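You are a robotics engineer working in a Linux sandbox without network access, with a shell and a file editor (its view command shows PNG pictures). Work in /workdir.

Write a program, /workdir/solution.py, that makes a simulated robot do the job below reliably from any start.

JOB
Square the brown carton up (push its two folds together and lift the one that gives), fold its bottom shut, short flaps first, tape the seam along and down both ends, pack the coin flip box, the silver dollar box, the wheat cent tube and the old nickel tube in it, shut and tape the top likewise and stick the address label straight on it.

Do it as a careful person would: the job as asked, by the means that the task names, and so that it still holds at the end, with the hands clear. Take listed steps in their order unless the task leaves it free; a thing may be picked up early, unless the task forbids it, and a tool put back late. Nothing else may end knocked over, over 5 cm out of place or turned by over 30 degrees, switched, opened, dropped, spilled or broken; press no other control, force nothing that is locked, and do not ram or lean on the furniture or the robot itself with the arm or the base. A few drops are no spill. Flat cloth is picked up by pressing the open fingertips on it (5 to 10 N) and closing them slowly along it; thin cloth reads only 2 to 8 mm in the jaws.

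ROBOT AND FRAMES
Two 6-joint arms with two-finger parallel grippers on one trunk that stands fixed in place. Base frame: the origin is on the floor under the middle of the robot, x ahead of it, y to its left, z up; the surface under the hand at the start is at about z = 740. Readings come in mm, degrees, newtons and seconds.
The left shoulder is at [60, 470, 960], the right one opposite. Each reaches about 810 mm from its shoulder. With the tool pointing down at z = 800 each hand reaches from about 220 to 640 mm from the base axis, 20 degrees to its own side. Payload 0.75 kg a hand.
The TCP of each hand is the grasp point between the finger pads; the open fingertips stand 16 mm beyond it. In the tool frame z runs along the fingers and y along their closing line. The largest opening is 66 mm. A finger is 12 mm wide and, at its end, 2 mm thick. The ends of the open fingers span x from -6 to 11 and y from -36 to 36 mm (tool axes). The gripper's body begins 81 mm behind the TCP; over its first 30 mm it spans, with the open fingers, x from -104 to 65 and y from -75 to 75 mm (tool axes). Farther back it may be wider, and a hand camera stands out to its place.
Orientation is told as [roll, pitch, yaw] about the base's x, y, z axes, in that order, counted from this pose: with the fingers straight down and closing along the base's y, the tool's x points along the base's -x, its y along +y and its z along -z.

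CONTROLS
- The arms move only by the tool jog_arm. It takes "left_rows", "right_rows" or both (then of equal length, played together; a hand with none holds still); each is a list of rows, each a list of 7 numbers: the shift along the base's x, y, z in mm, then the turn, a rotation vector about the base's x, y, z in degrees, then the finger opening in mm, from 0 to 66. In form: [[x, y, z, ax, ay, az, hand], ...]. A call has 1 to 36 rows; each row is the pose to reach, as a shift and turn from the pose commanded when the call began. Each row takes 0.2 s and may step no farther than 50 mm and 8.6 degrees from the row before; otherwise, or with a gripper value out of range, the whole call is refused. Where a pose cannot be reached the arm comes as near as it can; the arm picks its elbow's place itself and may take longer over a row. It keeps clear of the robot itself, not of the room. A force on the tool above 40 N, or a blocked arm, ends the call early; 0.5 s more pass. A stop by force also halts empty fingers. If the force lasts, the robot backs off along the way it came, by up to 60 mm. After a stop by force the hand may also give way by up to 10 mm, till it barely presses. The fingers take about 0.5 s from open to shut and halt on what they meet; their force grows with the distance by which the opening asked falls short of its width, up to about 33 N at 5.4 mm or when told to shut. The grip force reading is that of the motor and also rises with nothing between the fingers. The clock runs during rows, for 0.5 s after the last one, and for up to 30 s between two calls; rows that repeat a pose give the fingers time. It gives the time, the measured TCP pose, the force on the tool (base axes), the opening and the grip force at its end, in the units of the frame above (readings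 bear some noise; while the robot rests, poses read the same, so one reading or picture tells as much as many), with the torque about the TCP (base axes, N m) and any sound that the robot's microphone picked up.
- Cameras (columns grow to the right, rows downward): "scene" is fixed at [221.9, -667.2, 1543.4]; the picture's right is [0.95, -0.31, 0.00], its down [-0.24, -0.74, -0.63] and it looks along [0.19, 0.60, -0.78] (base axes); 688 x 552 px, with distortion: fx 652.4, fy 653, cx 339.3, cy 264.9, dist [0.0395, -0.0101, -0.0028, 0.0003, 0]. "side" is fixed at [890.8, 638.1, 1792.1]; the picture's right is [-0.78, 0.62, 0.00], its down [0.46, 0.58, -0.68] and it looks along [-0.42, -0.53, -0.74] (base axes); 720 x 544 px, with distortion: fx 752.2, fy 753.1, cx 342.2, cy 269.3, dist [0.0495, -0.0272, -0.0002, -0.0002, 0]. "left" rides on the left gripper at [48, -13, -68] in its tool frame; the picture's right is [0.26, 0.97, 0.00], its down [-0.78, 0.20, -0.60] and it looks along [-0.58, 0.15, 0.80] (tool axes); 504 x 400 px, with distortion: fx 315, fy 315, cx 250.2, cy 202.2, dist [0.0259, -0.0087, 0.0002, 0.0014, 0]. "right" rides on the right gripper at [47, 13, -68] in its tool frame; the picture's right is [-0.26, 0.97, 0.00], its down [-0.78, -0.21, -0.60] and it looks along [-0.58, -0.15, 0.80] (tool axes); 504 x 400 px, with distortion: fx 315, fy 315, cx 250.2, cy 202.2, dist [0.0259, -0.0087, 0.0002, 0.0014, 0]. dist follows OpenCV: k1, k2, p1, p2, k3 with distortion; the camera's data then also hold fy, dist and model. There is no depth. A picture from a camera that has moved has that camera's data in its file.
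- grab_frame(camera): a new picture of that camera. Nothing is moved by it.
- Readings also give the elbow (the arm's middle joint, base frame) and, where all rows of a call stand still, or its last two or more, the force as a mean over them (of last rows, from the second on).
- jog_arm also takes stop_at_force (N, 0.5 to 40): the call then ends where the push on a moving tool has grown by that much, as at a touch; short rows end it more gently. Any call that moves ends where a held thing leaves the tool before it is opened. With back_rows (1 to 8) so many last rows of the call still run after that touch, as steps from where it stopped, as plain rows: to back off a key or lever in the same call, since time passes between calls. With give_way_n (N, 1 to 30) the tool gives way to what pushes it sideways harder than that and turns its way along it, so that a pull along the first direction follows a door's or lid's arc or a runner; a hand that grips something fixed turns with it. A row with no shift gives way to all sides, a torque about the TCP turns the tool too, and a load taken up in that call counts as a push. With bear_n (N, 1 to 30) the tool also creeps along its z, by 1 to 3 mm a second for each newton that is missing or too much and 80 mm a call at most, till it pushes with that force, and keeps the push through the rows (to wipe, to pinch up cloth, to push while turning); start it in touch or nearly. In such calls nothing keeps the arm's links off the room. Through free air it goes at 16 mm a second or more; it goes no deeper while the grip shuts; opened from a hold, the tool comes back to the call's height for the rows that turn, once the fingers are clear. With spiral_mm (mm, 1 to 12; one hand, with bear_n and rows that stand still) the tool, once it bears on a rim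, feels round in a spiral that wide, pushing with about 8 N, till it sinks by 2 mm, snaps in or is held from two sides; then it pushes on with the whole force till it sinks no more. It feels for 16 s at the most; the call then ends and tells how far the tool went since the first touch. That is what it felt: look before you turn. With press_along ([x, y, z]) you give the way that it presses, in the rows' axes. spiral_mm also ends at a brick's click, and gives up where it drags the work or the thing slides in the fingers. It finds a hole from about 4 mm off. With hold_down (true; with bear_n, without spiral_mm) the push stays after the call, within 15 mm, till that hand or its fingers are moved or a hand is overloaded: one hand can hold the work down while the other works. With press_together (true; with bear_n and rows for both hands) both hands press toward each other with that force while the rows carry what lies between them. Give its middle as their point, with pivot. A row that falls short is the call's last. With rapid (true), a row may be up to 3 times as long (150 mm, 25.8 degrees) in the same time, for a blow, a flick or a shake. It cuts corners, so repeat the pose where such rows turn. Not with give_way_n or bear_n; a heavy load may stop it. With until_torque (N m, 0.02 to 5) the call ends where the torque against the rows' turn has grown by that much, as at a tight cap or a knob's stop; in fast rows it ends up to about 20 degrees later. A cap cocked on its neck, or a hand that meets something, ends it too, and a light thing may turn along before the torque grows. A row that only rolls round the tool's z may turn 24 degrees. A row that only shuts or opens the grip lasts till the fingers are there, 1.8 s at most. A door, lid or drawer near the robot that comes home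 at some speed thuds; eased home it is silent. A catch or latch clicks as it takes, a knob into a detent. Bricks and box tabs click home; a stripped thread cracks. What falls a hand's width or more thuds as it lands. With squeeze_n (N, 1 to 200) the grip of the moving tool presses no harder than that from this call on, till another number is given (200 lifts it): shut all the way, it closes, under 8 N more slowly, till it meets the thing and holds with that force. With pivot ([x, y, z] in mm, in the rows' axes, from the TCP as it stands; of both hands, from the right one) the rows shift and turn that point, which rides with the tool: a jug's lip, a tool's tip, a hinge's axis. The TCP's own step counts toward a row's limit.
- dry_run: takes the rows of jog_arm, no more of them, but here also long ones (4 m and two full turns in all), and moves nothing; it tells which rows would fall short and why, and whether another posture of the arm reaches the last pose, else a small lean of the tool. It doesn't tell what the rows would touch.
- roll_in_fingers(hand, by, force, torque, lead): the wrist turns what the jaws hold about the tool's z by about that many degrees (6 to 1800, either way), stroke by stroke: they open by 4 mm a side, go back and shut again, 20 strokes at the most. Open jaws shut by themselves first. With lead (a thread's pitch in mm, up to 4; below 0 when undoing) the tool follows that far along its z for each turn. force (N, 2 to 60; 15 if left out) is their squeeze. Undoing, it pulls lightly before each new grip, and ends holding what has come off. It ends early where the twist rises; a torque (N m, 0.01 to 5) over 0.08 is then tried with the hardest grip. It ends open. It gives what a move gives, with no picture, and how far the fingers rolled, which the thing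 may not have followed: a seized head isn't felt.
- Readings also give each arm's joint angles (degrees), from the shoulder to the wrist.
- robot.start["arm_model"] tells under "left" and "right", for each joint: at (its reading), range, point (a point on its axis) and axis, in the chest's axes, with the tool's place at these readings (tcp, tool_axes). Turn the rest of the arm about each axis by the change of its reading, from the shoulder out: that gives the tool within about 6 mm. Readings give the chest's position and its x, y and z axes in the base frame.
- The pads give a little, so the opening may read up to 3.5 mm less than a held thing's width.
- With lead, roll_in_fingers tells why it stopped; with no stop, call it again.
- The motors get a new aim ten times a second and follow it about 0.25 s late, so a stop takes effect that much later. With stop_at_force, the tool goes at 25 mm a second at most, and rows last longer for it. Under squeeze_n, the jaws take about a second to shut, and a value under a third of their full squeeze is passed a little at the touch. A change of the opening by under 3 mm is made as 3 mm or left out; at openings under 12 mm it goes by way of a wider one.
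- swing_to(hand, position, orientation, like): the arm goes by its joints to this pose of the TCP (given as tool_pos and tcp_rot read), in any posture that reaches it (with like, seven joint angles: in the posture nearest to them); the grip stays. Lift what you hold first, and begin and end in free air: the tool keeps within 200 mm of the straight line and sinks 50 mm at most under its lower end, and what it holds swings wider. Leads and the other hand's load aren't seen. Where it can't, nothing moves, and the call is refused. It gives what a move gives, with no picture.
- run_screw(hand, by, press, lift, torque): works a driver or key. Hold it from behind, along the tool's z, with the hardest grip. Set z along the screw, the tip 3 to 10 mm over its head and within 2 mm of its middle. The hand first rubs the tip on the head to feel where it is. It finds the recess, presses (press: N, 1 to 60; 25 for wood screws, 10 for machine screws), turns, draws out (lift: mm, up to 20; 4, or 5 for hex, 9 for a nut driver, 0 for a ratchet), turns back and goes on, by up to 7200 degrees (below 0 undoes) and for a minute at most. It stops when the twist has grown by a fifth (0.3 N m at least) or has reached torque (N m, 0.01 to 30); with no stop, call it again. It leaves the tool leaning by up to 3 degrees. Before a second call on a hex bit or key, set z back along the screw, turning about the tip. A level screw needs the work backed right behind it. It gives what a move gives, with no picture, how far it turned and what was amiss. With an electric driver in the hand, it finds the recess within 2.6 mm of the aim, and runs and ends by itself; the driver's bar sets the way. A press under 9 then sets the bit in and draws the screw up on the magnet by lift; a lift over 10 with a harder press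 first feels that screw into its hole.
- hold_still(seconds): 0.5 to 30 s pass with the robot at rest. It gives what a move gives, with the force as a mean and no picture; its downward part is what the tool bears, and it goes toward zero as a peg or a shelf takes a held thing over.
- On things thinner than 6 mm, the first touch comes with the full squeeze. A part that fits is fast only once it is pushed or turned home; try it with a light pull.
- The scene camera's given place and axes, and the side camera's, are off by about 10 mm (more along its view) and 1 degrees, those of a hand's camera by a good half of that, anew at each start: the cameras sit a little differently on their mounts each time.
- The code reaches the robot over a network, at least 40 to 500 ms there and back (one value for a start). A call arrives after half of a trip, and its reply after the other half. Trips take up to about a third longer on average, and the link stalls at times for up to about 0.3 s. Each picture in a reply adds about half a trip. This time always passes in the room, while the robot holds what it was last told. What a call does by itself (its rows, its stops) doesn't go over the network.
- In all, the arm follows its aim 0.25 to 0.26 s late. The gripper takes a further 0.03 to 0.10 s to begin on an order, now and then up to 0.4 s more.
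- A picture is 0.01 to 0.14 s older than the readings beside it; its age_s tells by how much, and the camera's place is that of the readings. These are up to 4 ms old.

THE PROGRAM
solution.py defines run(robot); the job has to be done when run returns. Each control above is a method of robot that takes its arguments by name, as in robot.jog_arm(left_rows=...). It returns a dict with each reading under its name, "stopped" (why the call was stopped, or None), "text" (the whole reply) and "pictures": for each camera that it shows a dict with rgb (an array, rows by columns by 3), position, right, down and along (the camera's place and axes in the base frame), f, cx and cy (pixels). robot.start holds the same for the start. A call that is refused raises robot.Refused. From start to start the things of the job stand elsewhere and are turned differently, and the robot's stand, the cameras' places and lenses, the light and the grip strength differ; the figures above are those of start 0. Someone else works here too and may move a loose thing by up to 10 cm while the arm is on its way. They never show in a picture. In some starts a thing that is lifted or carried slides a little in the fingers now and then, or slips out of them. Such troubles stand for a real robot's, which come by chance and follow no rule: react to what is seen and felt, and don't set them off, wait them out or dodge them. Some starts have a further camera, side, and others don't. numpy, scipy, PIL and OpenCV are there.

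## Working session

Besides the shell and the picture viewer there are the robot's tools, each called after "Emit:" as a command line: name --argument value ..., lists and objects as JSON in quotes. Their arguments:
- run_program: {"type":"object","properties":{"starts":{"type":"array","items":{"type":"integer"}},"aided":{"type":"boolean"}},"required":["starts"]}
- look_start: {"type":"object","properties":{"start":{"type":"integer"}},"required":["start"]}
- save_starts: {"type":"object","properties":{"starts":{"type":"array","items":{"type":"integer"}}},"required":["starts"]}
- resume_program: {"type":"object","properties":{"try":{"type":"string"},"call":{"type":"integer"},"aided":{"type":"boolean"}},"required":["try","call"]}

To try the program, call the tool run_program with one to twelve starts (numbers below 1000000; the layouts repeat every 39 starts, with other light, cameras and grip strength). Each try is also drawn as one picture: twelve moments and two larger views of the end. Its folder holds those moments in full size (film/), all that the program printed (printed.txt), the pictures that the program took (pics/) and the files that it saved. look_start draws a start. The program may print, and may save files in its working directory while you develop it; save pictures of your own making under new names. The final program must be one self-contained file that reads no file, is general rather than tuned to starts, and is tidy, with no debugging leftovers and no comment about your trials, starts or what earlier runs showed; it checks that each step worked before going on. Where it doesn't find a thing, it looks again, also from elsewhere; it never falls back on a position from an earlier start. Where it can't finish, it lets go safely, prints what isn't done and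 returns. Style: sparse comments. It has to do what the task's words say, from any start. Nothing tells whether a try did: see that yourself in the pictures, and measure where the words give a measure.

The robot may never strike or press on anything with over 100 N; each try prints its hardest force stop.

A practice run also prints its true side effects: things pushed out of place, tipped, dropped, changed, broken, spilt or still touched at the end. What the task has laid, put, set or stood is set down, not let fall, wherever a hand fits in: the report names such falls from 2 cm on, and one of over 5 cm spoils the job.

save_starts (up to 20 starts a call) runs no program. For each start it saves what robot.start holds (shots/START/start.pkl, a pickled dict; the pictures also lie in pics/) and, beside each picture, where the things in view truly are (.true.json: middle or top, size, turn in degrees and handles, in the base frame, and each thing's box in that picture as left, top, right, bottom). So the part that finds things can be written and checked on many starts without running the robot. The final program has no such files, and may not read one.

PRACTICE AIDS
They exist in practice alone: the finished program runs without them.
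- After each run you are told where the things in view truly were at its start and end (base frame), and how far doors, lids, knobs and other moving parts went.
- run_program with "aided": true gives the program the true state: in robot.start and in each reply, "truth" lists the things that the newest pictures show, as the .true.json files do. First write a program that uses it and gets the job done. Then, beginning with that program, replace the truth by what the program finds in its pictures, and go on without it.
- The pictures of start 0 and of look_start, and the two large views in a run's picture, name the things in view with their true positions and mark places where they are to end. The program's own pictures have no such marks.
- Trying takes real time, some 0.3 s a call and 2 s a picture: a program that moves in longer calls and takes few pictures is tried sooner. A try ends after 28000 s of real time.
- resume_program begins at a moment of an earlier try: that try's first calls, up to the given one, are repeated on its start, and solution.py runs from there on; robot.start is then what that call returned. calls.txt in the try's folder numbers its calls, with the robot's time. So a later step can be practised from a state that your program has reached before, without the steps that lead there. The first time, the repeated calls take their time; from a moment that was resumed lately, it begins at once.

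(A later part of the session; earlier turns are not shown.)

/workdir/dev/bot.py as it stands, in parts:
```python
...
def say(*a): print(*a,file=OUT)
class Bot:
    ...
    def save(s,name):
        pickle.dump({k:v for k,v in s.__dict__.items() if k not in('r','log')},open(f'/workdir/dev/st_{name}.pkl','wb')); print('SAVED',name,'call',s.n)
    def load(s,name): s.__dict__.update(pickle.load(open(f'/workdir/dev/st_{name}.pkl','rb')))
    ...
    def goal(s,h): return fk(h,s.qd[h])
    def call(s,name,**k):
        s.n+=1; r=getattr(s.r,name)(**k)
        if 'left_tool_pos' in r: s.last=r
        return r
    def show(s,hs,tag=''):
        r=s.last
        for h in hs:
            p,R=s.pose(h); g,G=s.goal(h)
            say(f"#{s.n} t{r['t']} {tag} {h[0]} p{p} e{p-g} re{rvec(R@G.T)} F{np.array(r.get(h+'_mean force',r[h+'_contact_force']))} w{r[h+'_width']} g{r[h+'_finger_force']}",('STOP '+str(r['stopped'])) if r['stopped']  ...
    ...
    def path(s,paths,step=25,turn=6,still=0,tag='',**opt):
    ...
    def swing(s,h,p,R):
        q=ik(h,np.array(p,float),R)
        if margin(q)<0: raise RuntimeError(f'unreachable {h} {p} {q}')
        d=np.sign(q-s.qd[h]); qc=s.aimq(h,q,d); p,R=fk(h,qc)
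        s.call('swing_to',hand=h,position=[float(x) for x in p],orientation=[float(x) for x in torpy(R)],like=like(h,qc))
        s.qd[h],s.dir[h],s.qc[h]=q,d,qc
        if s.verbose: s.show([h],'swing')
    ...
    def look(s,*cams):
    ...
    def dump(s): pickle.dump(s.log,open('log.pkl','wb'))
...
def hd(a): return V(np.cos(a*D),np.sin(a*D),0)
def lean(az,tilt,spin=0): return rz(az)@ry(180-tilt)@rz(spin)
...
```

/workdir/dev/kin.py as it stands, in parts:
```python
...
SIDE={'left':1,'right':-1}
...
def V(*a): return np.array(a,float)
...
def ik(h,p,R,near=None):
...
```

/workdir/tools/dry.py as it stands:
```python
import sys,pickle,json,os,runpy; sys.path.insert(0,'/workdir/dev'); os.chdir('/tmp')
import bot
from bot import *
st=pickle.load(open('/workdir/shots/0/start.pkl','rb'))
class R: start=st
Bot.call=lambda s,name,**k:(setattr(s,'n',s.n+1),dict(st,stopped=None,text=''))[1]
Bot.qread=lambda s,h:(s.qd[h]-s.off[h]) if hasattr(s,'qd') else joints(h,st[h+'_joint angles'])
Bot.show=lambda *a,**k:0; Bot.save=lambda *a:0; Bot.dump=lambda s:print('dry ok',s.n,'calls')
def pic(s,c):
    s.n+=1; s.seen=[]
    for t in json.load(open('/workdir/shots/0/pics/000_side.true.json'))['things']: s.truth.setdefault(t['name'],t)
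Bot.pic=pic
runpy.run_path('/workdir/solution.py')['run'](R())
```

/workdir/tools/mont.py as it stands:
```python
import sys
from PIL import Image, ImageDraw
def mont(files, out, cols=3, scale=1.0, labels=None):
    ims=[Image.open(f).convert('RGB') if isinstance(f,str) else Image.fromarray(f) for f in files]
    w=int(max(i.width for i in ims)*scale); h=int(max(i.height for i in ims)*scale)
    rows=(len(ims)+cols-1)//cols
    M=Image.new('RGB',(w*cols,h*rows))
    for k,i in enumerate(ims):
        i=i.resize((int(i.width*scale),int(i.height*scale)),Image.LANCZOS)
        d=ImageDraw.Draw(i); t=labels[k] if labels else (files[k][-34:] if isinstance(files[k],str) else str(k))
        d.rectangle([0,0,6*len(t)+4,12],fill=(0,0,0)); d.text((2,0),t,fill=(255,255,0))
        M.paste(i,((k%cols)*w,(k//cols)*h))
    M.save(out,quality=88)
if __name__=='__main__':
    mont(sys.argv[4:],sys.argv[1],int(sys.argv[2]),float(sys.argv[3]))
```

View /workdir/v/a.jpg

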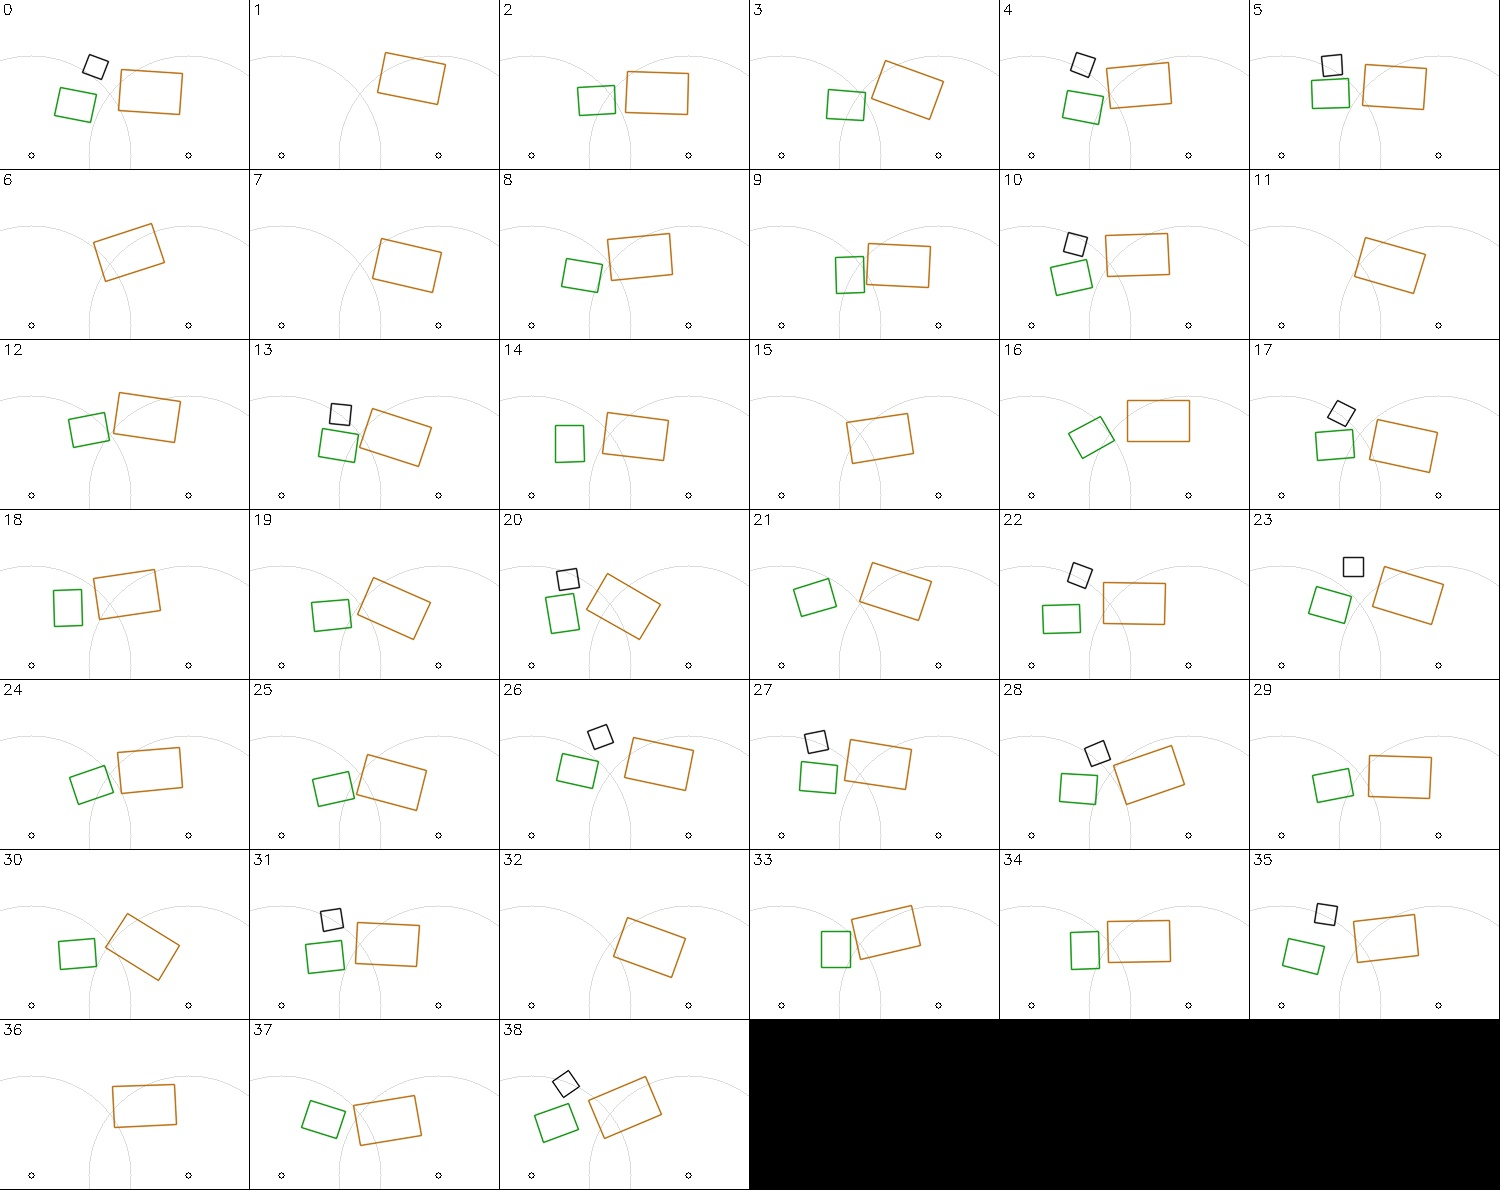

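```bash
cd /workdir; cat > solution.py <<'E'
import sys; sys.path.insert(0,'/workdir/dev')
from bot import *
def run(robot):
    b=Bot(robot,0); b.verbose=False
    c=V(442,-169,740); a=hd(-93.6); t=np.cross(Z,a); L=c-110*a; Rf=c+260*a
    def th():
        b.pic('side'); t=b.truth
        return t['brown carton left wall']['now'],t['brown carton']['centre'],t['brown carton']['tilt']
    def lt(p,tilt=45): R=lean(-93.6,tilt,90); return (p-R[:,2]*16+Z*2*np.sin(tilt*D),R,0)
    def rt(p,over=0): R=lean(86.4,-over); return (p-R@V(-7,0,6),R,40)
    say(ik('left',*lt(L)[:2]),ik('right',*rt(Rf)[:2]))
    b.swing('left',*lt(L-10*a+120*Z)[:2]); b.swing('right',*rt(Rf+12*a+120*Z)[:2])
    b.path({'left':[lt(L-10*a+20*Z),lt(L-6*a+2*Z)],'right':[rt(Rf+12*a+30*Z),rt(Rf+10*a+12*Z)]},still=1)
    b.path({'left':[(*lt(L-6*a),-8*Z)],'right':[rt(Rf-6*a+12*Z)]},step=6,still=2); b.show(SIDE); say(th())
    gl=b.goal('left'); B=c+110*a-5*a+7*Z
    def arc(T): return B+150*(a*np.cos(T*D)+Z*np.sin(T*D))
    b.path({'left':[(*gl,0,8*a-8*Z)],'right':[(*rt(arc(2)),-15*a)]},still=1); b.show(SIDE); say(th())
    for T,F,o in((6,15,0),(12,14,2),(20,9,5),(30,6,8),(45,4,14),(60,3,20),(80,2.5,26)):
        b.path({'left':[(*gl,0,.5*F*a-8*Z)],'right':[(*rt(arc(T),o),-F*a)]},still=1,step=12); say(T,th()); b.show(['right'])
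    b.look('scene','right'); b.save('b')
    b.path({'left':[(*lt(L-6*a+5*Z),1*a),(*lt(L+2*a+50*Z,55),2*a)]},still=1,step=12); say(th()); b.show(SIDE)
    for T in(90,100,108):
        b.path({'left':[(*lt(L-9*a+50*Z+50*a/np.tan(T*D),58),2*a)],'right':[(*rt(arc(T),28),-2.5*a)]},still=1,step=12); say(T,th()); b.show(SIDE)
    b.path({'right':[rt(arc(85)+10*Z,28)]},step=10); b.path({'left':[lt(L-50*a+80*Z,55)],'right':[rt(arc(80)+60*Z+20*a,28)]}); say(th())
    b.call('hold_still',seconds=10); say(th()); b.save('c')
    b.dump()
E
python3 tools/dry.py
```

```text
Traceback (most recent call last):
  File "/workdir/tools/dry.py", line 13, in <module>
    runpy.run_path('/workdir/solution.py')['run'](R())
    ~~~~~~~~~~~~~~~~~~~~~~~~~~~~~~~~~~~~~~~~~~~~~^^^^^
  File "/workdir/solution.py", line 13, in run
    b.path({'left':[lt(L-10*a+20*Z),lt(L-6*a+2*Z)],'right':[rt(Rf+12*a+30*Z),rt(Rf+10*a+12*Z)]},still=1)
    ~~~~~~^^^^^^^^^^^^^^^^^^^^^^^^^^^^^^^^^^^^^^^^^^^^^^^^^^^^^^^^^^^^^^^^^^^^^^^^^^^^^^^^^^^^^^^^^^^^^^
  File "/workdir/dev/bot.py", line 53, in path
    if margin(q2)<0: raise RuntimeError(f'unreachable {h} {p} {torpy(R)} {q2}')
                     ^^^^^^^^^^^^^^^^^^^^^^^^^^^^^^^^^^^^^^^^^^^^^^^^^^^^^^^^^^
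RuntimeError: unreachable left [450.2 -37.9 797.7] [ 45.    0.  176.4] [-42.6  54.7  64.2 -53.7  43.  176. ]
```

```bash
cd /workdir; ls; ls dev tools runs | head -80; cat solution.py
```

```text
dev
pics
runs
shots
solution.py
start0
tools
v
dev:
__pycache__
bot.py
gun.py
kin.py
st_a.pkl
st_b.pkl
st_g.pkl

runs:
003_start0
004_start0
005_start0
005_start1
005_start18
006_start18
007_start0
008_start0
009_start0
010_start0
011_start0
012_start0
013_start0
014_start0
015_start0
016_start0
017_start0
018_start0
019_start0
020_start0
021_start0
022_start0
023_start0

tools:
ba.py
crop.py
dry.py
fitarm.py
gunview.py
kp.py
lay.py
mont.py
ortho.py
show.py
import sys; sys.path.insert(0,'/workdir/dev')
from bot import *
def run(robot):
    b=Bot(robot,0); b.verbose=False
    c=V(442,-169,740); a=hd(-93.6); t=np.cross(Z,a); L=c-110*a; Rf=c+260*a
    def th():
        b.pic('side'); t=b.truth
        return t['brown carton left wall']['now'],t['brown carton']['centre'],t['brown carton']['tilt']
    def lt(p,tilt=45): R=lean(-93.6,tilt,90); return (p-R[:,2]*16+Z*2*np.sin(tilt*D),R,0)
    def rt(p,over=0): R=lean(86.4,-over); return (p-R@V(-7,0,6),R,40)
    say(ik('left',*lt(L)[:2]),ik('right',*rt(Rf)[:2]))
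    b.swing('left',*lt(L-10*a+120*Z)[:2]); b.swing('right',*rt(Rf+12*a+120*Z)[:2])
    b.path({'left':[lt(L-10*a+20*Z),lt(L-6*a+2*Z)],'right':[rt(Rf+12*a+30*Z),rt(Rf+10*a+12*Z)]},still=1)
    b.path({'left':[(*lt(L-6*a),-8*Z)],'right':[rt(Rf-6*a+12*Z)]},step=6,still=2); b.show(SIDE); say(th())
    gl=b.goal('left'); B=c+110*a-5*a+7*Z
    def arc(T): return B+150*(a*np.cos(T*D)+Z*np.sin(T*D))
    b.path({'left':[(*gl,0,8*a-8*Z)],'right':[(*rt(arc(2)),-15*a)]},still=1); b.show(SIDE); say(th())
    for T,F,o in((6,15,0),(12,14,2),(20,9,5),(30,6,8),(45,4,14),(60,3,20),(80,2.5,26)):
        b.path({'left':[(*gl,0,.5*F*a-8*Z)],'right':[(*rt(arc(T),o),-F*a)]},still=1,step=12); say(T,th()); b.show(['right'])
    b.look('scene','right'); b.save('b')
    b.path({'left':[(*lt(L-6*a+5*Z),1*a),(*lt(L+2*a+50*Z,55),2*a)]},still=1,step=12); say(th()); b.show(SIDE)
    for T in(90,100,108):
        b.path({'left':[(*lt(L-9*a+50*Z+50*a/np.tan(T*D),58),2*a)],'right':[(*rt(arc(T),28),-2.5*a)]},still=1,step=12); say(T,th()); b.show(SIDE)
    b.path({'right':[rt(arc(85)+10*Z,28)]},step=10); b.path({'left':[lt(L-50*a+80*Z,55)],'right':[rt(arc(80)+60*Z+20*a,28)]}); say(th())
    b.call('hold_still',seconds=10); say(th()); b.save('c')
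    b.dump()
```

```bash
cd /workdir; cat dev/kin.py; cat dev/bot.py; cat dev/gun.py; cat tools/dry.py
```

```text
import numpy as np
from scipy.spatial.transform import Rotation as Rot
D=np.pi/180
SIDE={'left':1,'right':-1}
DOWN=np.diag([-1.,1.,-1.])
LIM=np.array([[-175,175],[-104,70],[2,178],[-175,175],[-105,126],[-175,175]],float)
def rx(a): c,s=np.cos(a*D),np.sin(a*D); return np.array([[1,0,0],[0,c,-s],[0,s,c]])
def ry(a): c,s=np.cos(a*D),np.sin(a*D); return np.array([[c,0,s],[0,1,0],[-s,0,c]])
def rz(a): c,s=np.cos(a*D),np.sin(a*D); return np.array([[c,-s,0],[s,c,0],[0,0,1]])
def rpy(r): return rz(r[2])@ry(r[1])@rx(r[0])@DOWN
def torpy(R): return Rot.from_matrix(R@DOWN).as_euler('xyz',degrees=True)
def rvec(R): return Rot.from_matrix(R).as_rotvec(degrees=True)
def rmat(v): return Rot.from_rotvec(np.asarray(v,float),degrees=True).as_matrix()
def V(*a): return np.array(a,float)
def unit(v): v=np.asarray(v,float); return v/np.linalg.norm(v)
def shoulder(h): return V(60,470*SIDE[h],960)
def joints(h,a):
    q=np.array(a,float)[[0,1,3,4,5,6]]
    if h=='left': q[[0,3,5]]*=-1
    return q
def like(h,q):
    q=np.array(q,float)
    if h=='left': q[[0,3,5]]*=-1
    return [float(x) for x in (q[0],q[1],0,q[2],q[3],q[4],q[5])]
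def chain(h,q):
    S=shoulder(h); R=rz(q[0]); ax=[V(0,0,1),R[:,1]]; R=R@ry(q[1]); E=S+R@V(60,0,300)
    ax.append(R[:,1]); R=R@ry(q[2]); W=E+R[:,2]*300; ax.append(R[:,2]); R=R@rz(q[3]); ax.append(R[:,1])
    R=R@ry(q[4]); ax.append(R[:,2]); R=R@rz(q[5])
    return W+R[:,2]*200,R,np.array([S,S,E,W,W,W]),np.array(ax)
def fk(h,q): return chain(h,q)[:2]
def jac(h,q):
    p,R,P,A=chain(h,q); return np.vstack([np.cross(A,p-P).T,A.T])
L1=np.hypot(60,300); A1=np.arctan2(60,300)/D
def wrap(a): return (a+180)%360-180
def ik(h,p,R,near=None):
    w=p-R[:,2]*200-shoulder(h); r=np.hypot(w[0],w[1]); d=np.hypot(r,w[2])
    c=(d*d-L1*L1-9e4)/(600*L1)
    if abs(c)>1: return None
    e=np.arccos(c)/D; q1=np.arctan2(w[1],w[0])/D
    u=np.arctan2(r,w[2])/D-np.arctan2(300*np.sin(e*D),L1+300*np.cos(e*D))/D
    q2=u-A1; q3=e+A1; M=(rz(q1)@ry(q2+q3)).T@R
    q5=np.arccos(np.clip(M[2,2],-1,1))/D
    q4=np.arctan2(M[1,2],M[0,2])/D if q5>1e-3 else 0.
    out=[]
    for a,b in((q4,q5),(wrap(q4+180),-q5)):
        N=(rz(a)@ry(b)).T@M; out.append(V(q1,q2,q3,a,b,np.arctan2(N[1,0],N[0,0])/D))
    ref=V(0,0,0,0,60,0) if near is None else near
    return out[0]
def margin(q):
    if q is None: return -99
    return min((q-LIM[:,0]).min(),(LIM[:,1]-q).min(),q[2]-20,q[4]-8)
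def aim(h,p,tilt,spin=0,side=0):
    s=shoulder(h); az=np.arctan2(p[1]-s[1],p[0]-s[0])/D
    return rz(az+side)@ry(180-tilt)@rz(spin)
def grav(h,q):
    p,R,P,A=chain(h,q); S,E,W=P[0],P[2],P[3]
    ms=[(.8,S+.68*(E-S),1),(.8,E+.35*(W-E),2),(.12,E+.85*(W-E),3),(.3,W+R[:,2]*40,4),(.75,W+R[:,2]*100-R[:,0]*12,5)]
    return np.array([sum(m*9.81e-3*np.cross(c-P[j],V(0,0,-1))@A[j] for m,c,k in ms if k>=j) for j in range(6)])
import pickle,os,sys
from kin import *
np.set_printoptions(precision=1,suppress=True,linewidth=160)
SOFT=V(.13,.13,.1,.65,.42,1.8); KF=V(.76,.21,.21,.9,.43,2.); STICK=V(.07,.14,.1,.12,.14,.18)
CAL={0:([.13,-.04,-.11,-.96,-.54,2.08],[-1.22,.25,-.06,2.27,.86,-.79]),18:([.45,-.14,.39,-.52,-.25,-2.01],[-.29,-.04,.11,1.63,-1.12,.69]),1:([-1.19,-.22,-.23,2.93,-.33,-1.68],[-1.69,.09,-.32,3.77,1.66,-.55])}
OUT=open('out.txt','a',buffering=1)
def say(*a): print(*a,file=OUT)
class Bot:
    dec=0
    def __init__(s,robot,cal=None):
        s.r=robot; s.last=robot.start; s.n=0; s.log=[]; s.verbose=True; s.truth={}
        s.off=dict(zip(SIDE,map(np.array,CAL[cal]))) if cal is not None else {h:np.zeros(6) for h in SIDE}
        s.qc={h:s.qread(h) for h in SIDE}; s.qd={h:s.qc[h]+s.off[h] for h in SIDE}; s.dir={h:np.zeros(6) for h in SIDE}; s.w={h:66. for h in SIDE}
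        for t in robot.start.get('truth',[]): s.truth[t['name']]=t
    def save(s,name):
        pickle.dump({k:v for k,v in s.__dict__.items() if k not in('r','log')},open(f'/workdir/dev/st_{name}.pkl','wb')); print('SAVED',name,'call',s.n)
    def load(s,name): s.__dict__.update(pickle.load(open(f'/workdir/dev/st_{name}.pkl','rb')))
    def qread(s,h):
        q=joints(h,s.last[h+'_joint angles']); f=ik(h,np.array(s.last[h+'_tool_pos']),rpy(s.last[h+'_tcp_rot']),q)
        return f if f is not None and abs(f-q).max()<.4 else q
    def q(s,h): return s.qread(h)+s.off[h]
    def pose(s,h): return fk(h,s.q(h))
    def goal(s,h): return fk(h,s.qd[h])
    def call(s,name,**k):
        s.n+=1; r=getattr(s.r,name)(**k)
        if 'left_tool_pos' in r: s.last=r
        return r
    def show(s,hs,tag=''):
        r=s.last
        for h in hs:
            p,R=s.pose(h); g,G=s.goal(h)
            say(f"#{s.n} t{r['t']} {tag} {h[0]} p{p} e{p-g} re{rvec(R@G.T)} F{np.array(r.get(h+'_mean force',r[h+'_contact_force']))} w{r[h+'_width']} g{r[h+'_finger_force']}",('STOP '+str(r['stopped'])) if r['stopped'] else '',*[l for l in r['text'].split('\n') if not l.startswith(('left_','right_','t:','chest','left joints','right joints','stopped','stops so far'))])
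    def aimq(s,h,q,dirn,f=np.zeros(3)):
        tau=grav(h,q); return q-s.off[h]-SOFT*tau+KF*(jac(h,q)[:3].T@f/1000)+dirn*(STICK+.07*abs(tau)*V(0,1,1,0,0,0))
    def path(s,paths,step=25,turn=6,still=0,tag='',**opt):
        m=max(len(v) for v in paths.values()); rows={h:[] for h in paths}
        s.f=getattr(s,'f',{h:np.zeros(3) for h in SIDE}); cur={h:(*s.goal(h),s.w[h],s.f[h]) for h in paths}
        for i in range(m):
            nx={}
            for h,v in paths.items():
                t=v[min(i,len(v)-1)]; nx[h]=(np.array(t[0],float),t[1],t[2] if len(t)>2 else cur[h][2],np.array(t[3],float) if len(t)>3 else np.zeros(3))
            n=max(max(1,int(np.ceil(np.linalg.norm(nx[h][0]-cur[h][0])/step-1e-6)),int(np.ceil(np.linalg.norm(rvec(nx[h][1]@cur[h][1].T))/turn-1e-6)),int(np.ceil(np.linalg.norm(nx[h][3]-cur[h][3])/3))) for h in paths)
            for h in paths:
                a,b=cur[h],nx[h]; rv=rvec(b[1]@a[1].T)
                rows[h]+=[(a[0]+(b[0]-a[0])*k/n,rmat(rv*k/n)@a[1],b[2],a[3]+(b[3]-a[3])*k/n) for k in range(1,n+1)]
            cur=nx
        plan={}
        for h in rows:
            rows[h]+=[rows[h][-1]]*still
            q=s.qd[h]; d=s.dir[h]; plan[h]=[]
            for p,R,w,f in rows[h]:
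                q2=ik(h,p,R,q)
                if margin(q2)<0: raise RuntimeError(f'unreachable {h} {p} {torpy(R)} {q2}')
                d=np.clip(d+(q2-q)/.15,-1,1); q=q2; plan[h].append((q,d,s.aimq(h,q,d,f),w,f))
        return s.play(plan,tag,**opt)
    def jmove(s,h,*qs,step=35,turn=7,tag='jm',still=0):
        q=s.qd[h]; d=s.dir[h]; plan=[]; s.f=getattr(s,'f',{h:np.zeros(3) for h in SIDE})
        for q1 in qs:
            q0=q; P=[fk(h,q0+(q1-q0)*t) for t in np.linspace(0,1,21)]
            n=int(np.ceil(max(1,abs(q1-q0).max()/turn,20*max(max(np.linalg.norm(a[0]-b[0])/step,np.linalg.norm(rvec(a[1]@b[1].T))/turn) for a,b in zip(P,P[1:])))))
            for k in range(1,n+1):
                q2=q0+(q1-q0)*k/n; d=np.clip(d+(q2-q)/.15,-1,1); q=q2; plan.append((q,d,s.aimq(h,q,d),s.w[h],np.zeros(3)))
        s.play({h:plan+plan[-1:]*still},tag); say('  qerr',s.q(h)-s.qd[h])
    def play(s,plan,tag='',**opt):
        N=len(list(plan.values())[0])
        for i in range(0,N,36):
            k={}
            for h in plan:
                p0,R0=fk(h,s.qc[h]); k[h+'_rows']=[]
                for q,d,qc,w,f in plan[h][i:i+36]:
                    p,R=fk(h,qc); k[h+'_rows'].append([float(x) for x in(*(p-p0),*rvec(R@R0.T),w)])
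            r=s.call('jog_arm',**k,**opt)
            for h in plan: s.qd[h],s.dir[h],s.qc[h],s.w[h],s.f[h]=plan[h][min(i+35,N-1)]
            if s.verbose: s.show(plan,tag)
            for h in plan: s.log.append(dict(kind='move',h=h,qc=s.qc[h],q=s.qread(h),F=r.get(h+'_mean force',r[h+'_contact_force']),T=r[h+'_torque'],stop=r['stopped']))
            if r['stopped']:
                for h in plan: s.qd[h]=s.q(h); s.dir[h]=np.zeros(6); s.qc[h]=s.qread(h); s.f[h]=np.zeros(3)
                if not opt: raise RuntimeError(r['stopped'])
                break
        return r
    def go(s,h,p=None,R=None,w=None,**k):
        g,G=s.goal(h)
        return s.path({h:[(g if p is None else p,G if R is None else R,s.w[h] if w is None else w)]},**k)
    def rel(s,h,d,**k): return s.go(h,s.goal(h)[0]+V(*d),**k)
    def grip(s,h,w,**k): return s.go(h,w=w,still=2,**k)
    def swing(s,h,p,R):
        q=ik(h,np.array(p,float),R)
        if margin(q)<0: raise RuntimeError(f'unreachable {h} {p} {q}')
        d=np.sign(q-s.qd[h]); qc=s.aimq(h,q,d); p,R=fk(h,qc)
        s.call('swing_to',hand=h,position=[float(x) for x in p],orientation=[float(x) for x in torpy(R)],like=like(h,qc))
        s.qd[h],s.dir[h],s.qc[h]=q,d,qc
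        if s.verbose: s.show([h],'swing')
    def pic(s,c):
        r=s.call('grab_frame',camera=c); p=r['pictures'][c]
        for t in r.get('truth',[]): s.truth[t['name']]=t
        s.seen=[t['name'] for t in r.get('truth',[])]
        s.log.append(dict(kind='pic',n=s.n,cam=c,pic=p,q={h:s.q(h) for h in SIDE},last={k:v for k,v in s.last.items() if k not in('pictures','truth')},truth=r.get('truth')))
        return p
    def look(s,*cams):
        seen=set()
        for c in cams or('side',): s.pic(c); seen|=set(s.seen)
        o=[]
        for n in sorted(seen):
            t=s.truth[n]
            if 'now' in t: o.append(''.join(x[0] for x in n[13:].split()[:2])+f"={t['now']:.{s.dec}f}")
            elif n in('brown carton','red tape gun'): o.append(f"{n}{[int(x) for x in t['centre']]} y{t['yaw']:.0f} t{t['tilt']}"+(' intool %s %s'%tuple(s.pose('right')[1].T@(np.array(x)-s.pose('right')[0]) for x in(t['handles'][0],t['centre'])) if 'handles' in t else ''))
            elif 'tape' in n: o.append(str(t))
        say(f'#{s.n} LOOK',', '.join(o))
    def dump(s): pickle.dump(s.log,open('log.pkl','wb'))
def frame(z,y):
    z=unit(z); y=unit(y-z*(z@y)); return np.stack([np.cross(y,z),y,z],1)
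Z=V(0,0,1)
def low(R,w): return -min((R@V(x,y*(w/2+2),16))[2] for x in(-5,7) for y in(-1,1))
def hd(a): return V(np.cos(a*D),np.sin(a*D),0)
def lean(az,tilt,spin=0): return rz(az)@ry(180-tilt)@rz(spin)
def mount(h):
    s=SIDE[h]; r=unit([.26*s,.97,0]); a=unit([-.58,.15*s,.80]); return V(47.5,-13*s,-68),np.stack([r,unit(np.cross(a,r)),a],1)
def viewpose(h,eye,target,up):
    """tool pose that puts the hand camera at eye, the target in the upper middle of the picture"""
    m,M=mount(h); a=unit(target-eye); r=unit(np.cross(a,up)); C=np.stack([r,np.cross(a,r),a],1)@rx(-12)
    R=C@M.T; R=Rot.from_matrix(R).as_matrix(); return eye-R@m,R
from bot import *
GT=lean(0,23); GP=V(56,0,0); ROLLER=V(233,-31.5,0)
def gunpose(roller,az,al):
    n=-hd(az); s=hd(az+90); u=s*np.cos(al*D)+Z*np.sin(al*D); G=np.stack([u,np.cross(n,u),n],1)
    return roller+G@(GP-ROLLER),G@GT,0
def pick(b,H,yaw):
    R=rz(yaw)@GT; p=H+rz(yaw)@GP
    b.swing('right',p+180*Z,R)
    b.path({'right':[(p+50*Z,R,50),(p,R)]},still=2); b.grip('right',0)
    b.path({'right':[(p+3*Z,R,0,3*Z),(p+260*Z,R,0,3*Z)]},step=20)
import sys,pickle,json,os,runpy; sys.path.insert(0,'/workdir/dev'); os.chdir('/tmp')
import bot
from bot import *
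st=pickle.load(open('/workdir/shots/0/start.pkl','rb'))
class R: start=st
Bot.call=lambda s,name,**k:(setattr(s,'n',s.n+1),dict(st,stopped=None,text=''))[1]
Bot.qread=lambda s,h:(s.qd[h]-s.off[h]) if hasattr(s,'qd') else joints(h,st[h+'_joint angles'])
Bot.show=lambda *a,**k:0; Bot.save=lambda *a:0; Bot.dump=lambda s:print('dry ok',s.n,'calls')
def pic(s,c):
    s.n+=1; s.seen=[]
    for t in json.load(open('/workdir/shots/0/pics/000_side.true.json'))['things']: s.truth.setdefault(t['name'],t)
Bot.pic=pic
runpy.run_path('/workdir/solution.py')['run'](R())
```

```bash
cd /workdir; sed -i 's/lean(-93.6,tilt,90)/lean(-93.6,tilt,-90)/' solution.py; python3 tools/dry.py; cat tools/show.py tools/crop.py; python3 -c "
import json
for t in json.load(open('shots/0/pics/000_side.true.json'))['things']: print(t)"
```

```text
dry ok 36 calls
import sys,glob,os; sys.path.insert(0,'/workdir/tools')
from mont import mont
run=sorted(glob.glob('/workdir/runs/*'),key=os.path.getmtime)[-1] if len(sys.argv)<5 else glob.glob('/workdir/runs/'+sys.argv[4]+'*')[0]
f=[x for x in sorted(glob.glob(run+'/pics/*.png')) if not os.path.basename(x).startswith('000')]
os.path.exists('/workdir/v/a.jpg') and os.remove('/workdir/v/a.jpg')
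sel=sys.argv[3] if len(sys.argv)>3 else ':'
if ':' in sel: f=eval('f['+sel+']')
else: f=[f[int(i)] for i in sel.split(',') if -len(f)<=int(i)<len(f)]
if f: mont(f,'/workdir/v/a.jpg',int(sys.argv[1]),float(sys.argv[2]),[os.path.basename(x) for x in f])
print(run)
if len(sys.argv)<5 and os.path.exists(run+'/out.txt'): print(open(run+'/out.txt').read())
import sys,glob,os,cv2,numpy as np
# crop.py cam x0 y0 x1 y1 scale cols [slice] [run]
cam=sys.argv[1]; x0,y0,x1,y1=map(int,sys.argv[2:6]); sc=float(sys.argv[6]); cols=int(sys.argv[7])
run=sorted(glob.glob('/workdir/runs/*'),key=os.path.getmtime)[-1] if len(sys.argv)<10 else glob.glob('/workdir/runs/'+sys.argv[9]+'*')[0]
os.path.exists('/workdir/v/a.jpg') and os.remove('/workdir/v/a.jpg')
f=[x for x in sorted(glob.glob(run+f'/pics/*_{cam}.png'),key=lambda x:int(os.path.basename(x).split('_')[0])) if not os.path.basename(x).startswith('000')]
sel=sys.argv[8] if len(sys.argv)>8 else ':'
f=eval('f['+sel+']') if ':' in sel else [f[int(i)] for i in sel.split(',') if -len(f)<=int(i)<len(f)]
ims=[]
for x in f:
    im=cv2.resize(cv2.imread(x)[y0:y1,x0:x1],None,fx=sc,fy=sc,interpolation=cv2.INTER_CUBIC if sc>1 else cv2.INTER_AREA); cv2.putText(im,os.path.basename(x)[:-4],(2,12),0,.45,(0,255,255),1); ims.append(im)
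while len(ims)%cols: ims.append(ims[0]*0)
cv2.imwrite('/workdir/v/a.jpg',np.vstack([np.hstack(ims[i:i+cols]) for i in range(0,len(ims),cols)]))
{'name': 'brown carton', 'centre': [442.0, -169.0, 742.0], 'size': [220.0, 96.0, 4.0], 'yaw': -94.0, 'tilt': 0, 'foot_top_z': [740.0, 743.0], 'box': [231, 283, 322, 340]}
{'name': 'coin flip box', 'centre': [390.0, 138.0, 768.0], 'size': [70.0, 54.0, 40.0], 'yaw': -101.0, 'tilt': 0, 'foot_top_z': [748.0, 788.0], 'box': [373, 346, 424, 404]}
{'name': 'brown carton inside', 'top': [400.0, -166.0, 818.0], 'size': [208.0, 138.0], 'yaw': -94.0}
{'name': 'silver dollar box', 'centre': [300.0, 156.0, 761.0], 'size': [54.0, 54.0, 26.0], 'yaw': -101.0, 'tilt': 0, 'foot_top_z': [748.0, 774.0], 'box': [424, 335, 470, 379]}
{'name': 'wheat cent tube', 'centre': [376.0, 288.0, 762.0], 'size': [28.0, 85.0, 28.0], 'yaw': -101.0, 'tilt': 0, 'foot_top_z': [748.0, 776.0], 'box': [441, 415, 499, 459]}
{'name': 'old nickel tube', 'centre': [364.0, 229.0, 762.0], 'size': [28.0, 85.0, 28.0], 'yaw': -101.0, 'tilt': 0, 'foot_top_z': [748.0, 776.0], 'box': [421, 386, 477, 427]}
{'name': 'address label', 'centre': [564.0, 96.0, 815.0], 'size': [76.0, 114.0, 0.0], 'yaw': -111.0, 'tilt': 0, 'foot_top_z': [814.0, 816.0], 'box': [252, 369, 339, 429]}
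{'name': 'goods board', 'centre': [360.0, 207.0, 744.0], 'size': [220.0, 170.0, 8.0], 'yaw': -101.0, 'tilt': 0, 'foot_top_z': [740.0, 748.0], 'box': [362, 334, 524, 482]}
{'name': 'brown carton left bottom flap', 'centre': [362.0, -129.0, 748.0], 'handles': [[331.0, -151.0, 749.0]], 'moves': 'turns', 'axis': [-0.06, -1.0, 0.03], 'pivot': [400.0, -131.0, 748.0], 'now': 0.0, 'shut_open': [90.0, 0.0], 'box': [277, 246, 354, 314]}
{'name': 'brown carton front bottom flap', 'centre': [356.0, -164.0, 742.0], 'handles': [[328.0, -126.0, 742.0]], 'moves': 'turns', 'axis': [0.06, 1.0, 0.0], 'pivot': [394.0, -166.0, 742.0], 'now': 0.0, 'shut_open': [90.0, 0.0], 'box': [279, 245, 356, 314]}
{'name': 'brown carton left wall', 'centre': [444.0, -134.0, 748.0], 'moves': 'turns', 'axis': [-1.0, 0.06, 0.0], 'pivot': [440.0, -209.0, 749.0], 'now': 2.0, 'shut_open': [90.0, 0.0], 'box': [235, 262, 320, 337]}
{'name': 'brown carton back bottom flap', 'centre': [347.0, -313.0, 751.0], 'handles': [[315.0, -347.0, 751.0]], 'moves': 'turns', 'axis': [-0.06, -1.0, 0.0], 'pivot': [385.0, -316.0, 751.0], 'now': 0.0, 'shut_open': [90.0, 0.0], 'box': [223, 183, 310, 260]}
{'name': 'brown carton back wall', 'centre': [433.0, -319.0, 751.0], 'moves': 'turns', 'axis': [-1.0, 0.06, 0.0], 'pivot': [426.0, -428.0, 749.0], 'now': 178.0, 'shut_open': [90.0, 0.0], 'box': [178, 195, 279, 284]}
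{'name': 'label feeder', 'centre': [588.0, 87.0, 777.0], 'size': [120.0, 118.0, 75.0], 'yaw': -111.0, 'tilt': 0, 'foot_top_z': [740.0, 815.0], 'box': [232, 364, 325, 471]}
{'name': 'brown carton left top flap', 'centre': [526.0, -139.0, 748.0], 'handles': [[556.0, -141.0, 748.0]], 'moves': 'turns', 'axis': [0.06, 1.0, -0.03], 'pivot': [488.0, -137.0, 748.0], 'now': 0.0, 'shut_open': [90.0, 0.0], 'box': [199, 283, 276, 357]}
{'name': 'brown carton right bottom flap', 'centre': [348.0, -349.0, 744.0], 'handles': [[320.0, -323.0, 744.0]], 'moves': 'turns', 'axis': [0.06, 1.0, -0.03], 'pivot': [387.0, -351.0, 744.0], 'now': -0.0, 'shut_open': [90.0, 0.0]}
```

View /workdir/start0/pics/000_side.png

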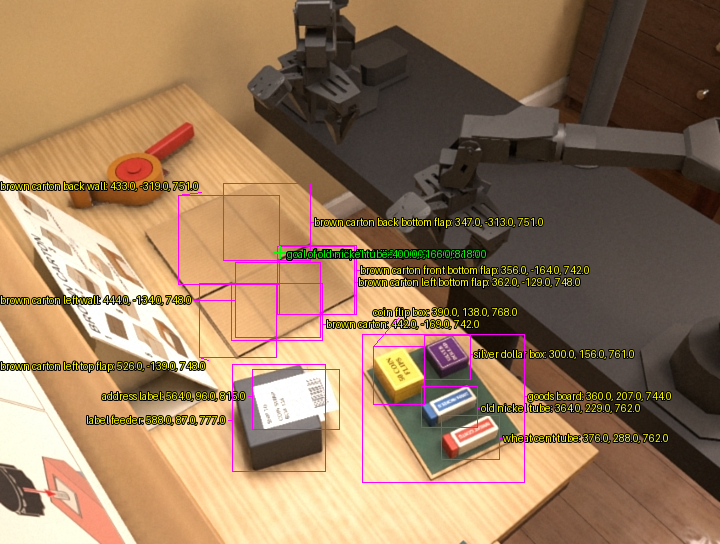

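View /workdir/start0/pics/000_scene.png

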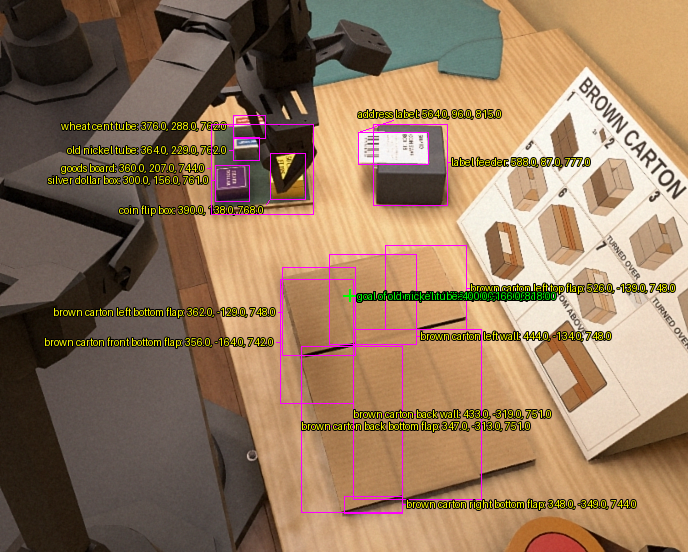

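Emit:
run_program --starts '[0]' --aided true

```text
start 0: the program crashed; ended at 21 s after 20 calls; force stops 0; side effects: none; picture: runs/024_start0/film.png
truly, at the start (base frame, mm): brown carton middle [442.0, -169.0, 742.0], turned -94.0 degrees; coin flip box middle [390.0, 138.0, 768.0], turned -101.0 degrees; brown carton inside top [400.0, -166.0, 818.0], turned -94.0 degrees; silver dollar box middle [300.0, 156.0, 761.0], turned -101.0 degrees; wheat cent tube middle [376.0, 288.0, 762.0], turned -101.0 degrees; old nickel tube middle [364.0, 229.0, 762.0], turned -101.0 degrees; address label middle [564.0, 96.0, 815.0], turned -111.0 degrees; goods board middle [360.0, 207.0, 744.0], turned -101.0 degrees; brown carton left bottom flap middle [362.0, -129.0, 748.0], turned to 0.0 degrees (shut 90.0, open 0.0); brown carton front bottom flap middle [356.0, -164.0, 742.0], turned to 0.0 degrees (shut 90.0, open 0.0); brown carton left wall middle [444.0, -134.0, 748.0], turned to 2.0 degrees (shut 90.0, open 0.0); brown carton back bottom flap middle [347.0, -313.0, 751.0], turned to 0.0 degrees (shut 90.0, open 0.0); brown carton back wall middle [433.0, -319.0, 751.0], turned to 178.0 degrees (shut 90.0, open 0.0); label feeder middle [588.0, 87.0, 777.0], turned -111.0 degrees; brown carton left top flap middle [526.0, -139.0, 748.0], turned to 0.0 degrees (shut 90.0, open 0.0); brown carton right bottom flap middle [348.0, -349.0, 744.0], turned to -0.0 degrees (shut 90.0, open 0.0)
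truly, at the end (base frame, mm): brown carton middle [449.0, -149.0, 783.0], turned -90.0 degrees; coin flip box middle [390.0, 138.0, 768.0], turned -101.0 degrees; brown carton inside top [407.0, -120.0, 854.0], turned -90.0 degrees; silver dollar box middle [300.0, 156.0, 761.0], turned -101.0 degrees; wheat cent tube middle [376.0, 288.0, 762.0], turned -101.0 degrees; old nickel tube middle [364.0, 229.0, 762.0], turned -101.0 degrees; address label middle [564.0, 96.0, 815.0], turned -110.0 degrees; brown carton right wall middle [449.0, -320.0, 854.0], turned to 2.1 degrees (shut 90.0, open 0.0); brown carton left wall middle [449.0, -114.0, 776.0], turned to 2.1 degrees (shut 90.0, open 0.0); brown carton left top flap middle [531.0, -114.0, 776.0], turned to 0.0 degrees (shut 90.0, open 0.0); brown carton right top flap middle [531.0, -319.0, 854.0], turned to -0.0 degrees (shut 90.0, open 0.0); brown carton back wall middle [449.0, -284.0, 847.0], turned to 177.9 degrees (shut 90.0, open 0.0); brown carton right bottom flap middle [366.0, -319.0, 854.0], turned to 0.1 degrees (shut 90.0, open 0.0); brown carton left bottom flap middle [366.0, -114.0, 776.0], turned to -0.0 degrees (shut 90.0, open 0.0); brown carton front top flap middle [535.0, -149.0, 783.0], turned to 0.0 degrees (shut 90.0, open 0.0); brown carton back top flap middle [535.0, -284.0, 847.0], turned to 0.0 degrees (shut 90.0, open 0.0)
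truly, parts that move: brown carton left bottom flap turns from 90 (shut) to 0 (open) degrees: 0 at the start, 0 to 0 on the way, -0 at the end; brown carton front bottom flap turns from 90 (shut) to 0 (open) degrees: 0 at the start, 0 to 0 on the way, 0 at the end; brown carton left wall turns from 90 (shut) to 0 (open) degrees: 2 at the start, 2 to 2.1 on the way, 2.1 at the end; brown carton back bottom flap turns from 90 (shut) to 0 (open) degrees: 0 at the start, 0 to 0 on the way, 0 at the end; brown carton back wall turns from 90 (shut) to 0 (open) degrees: 178 at the start, 177.9 to 178 on the way, 177.9 at the end; brown carton left top flap turns from 90 (shut) to 0 (open) degrees: 0 at the start, 0 to 0 on the way, 0 at the end; brown carton right bottom flap turns from 90 (shut) to 0 (open) degrees: -0 at the start, -0 to 0.1 on the way, 0.1 at the end; brown carton front top flap turns from 90 (shut) to 0 (open) degrees: 0 at the start, 0 to 0 on the way, 0 at the end
Traceback (most recent call last):
  File "solution.py", line 19, in run
    b.path({'left':[(*gl,0,.5*F*a-8*Z)],'right':[(*rt(arc(T),o),-F*a)]},still=1,step=12); say(T,th()); b.show(['right'])
    ~~~~~~^^^^^^^^^^^^^^^^^^^^^^^^^^^^^^^^^^^^^^^^^^^^^^^^^^^^^^^^^^^^^^^^^^^^^^^^^^^^^^
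  File "/workdir/dev/bot.py", line 55, in path
    return s.play(plan,tag,**opt)
           ~~~~~~^^^^^^^^^^^^^^^^
  File "/workdir/dev/bot.py", line 78, in play
    if not opt: raise RuntimeError(r['stopped'])
                ^^^^^^^^^^^^^^^^^^^^^^^^^^^^^^^^
RuntimeError: stopped in row 5 (right hand): the arm was blocked; the commanded pose is now the measured one
```

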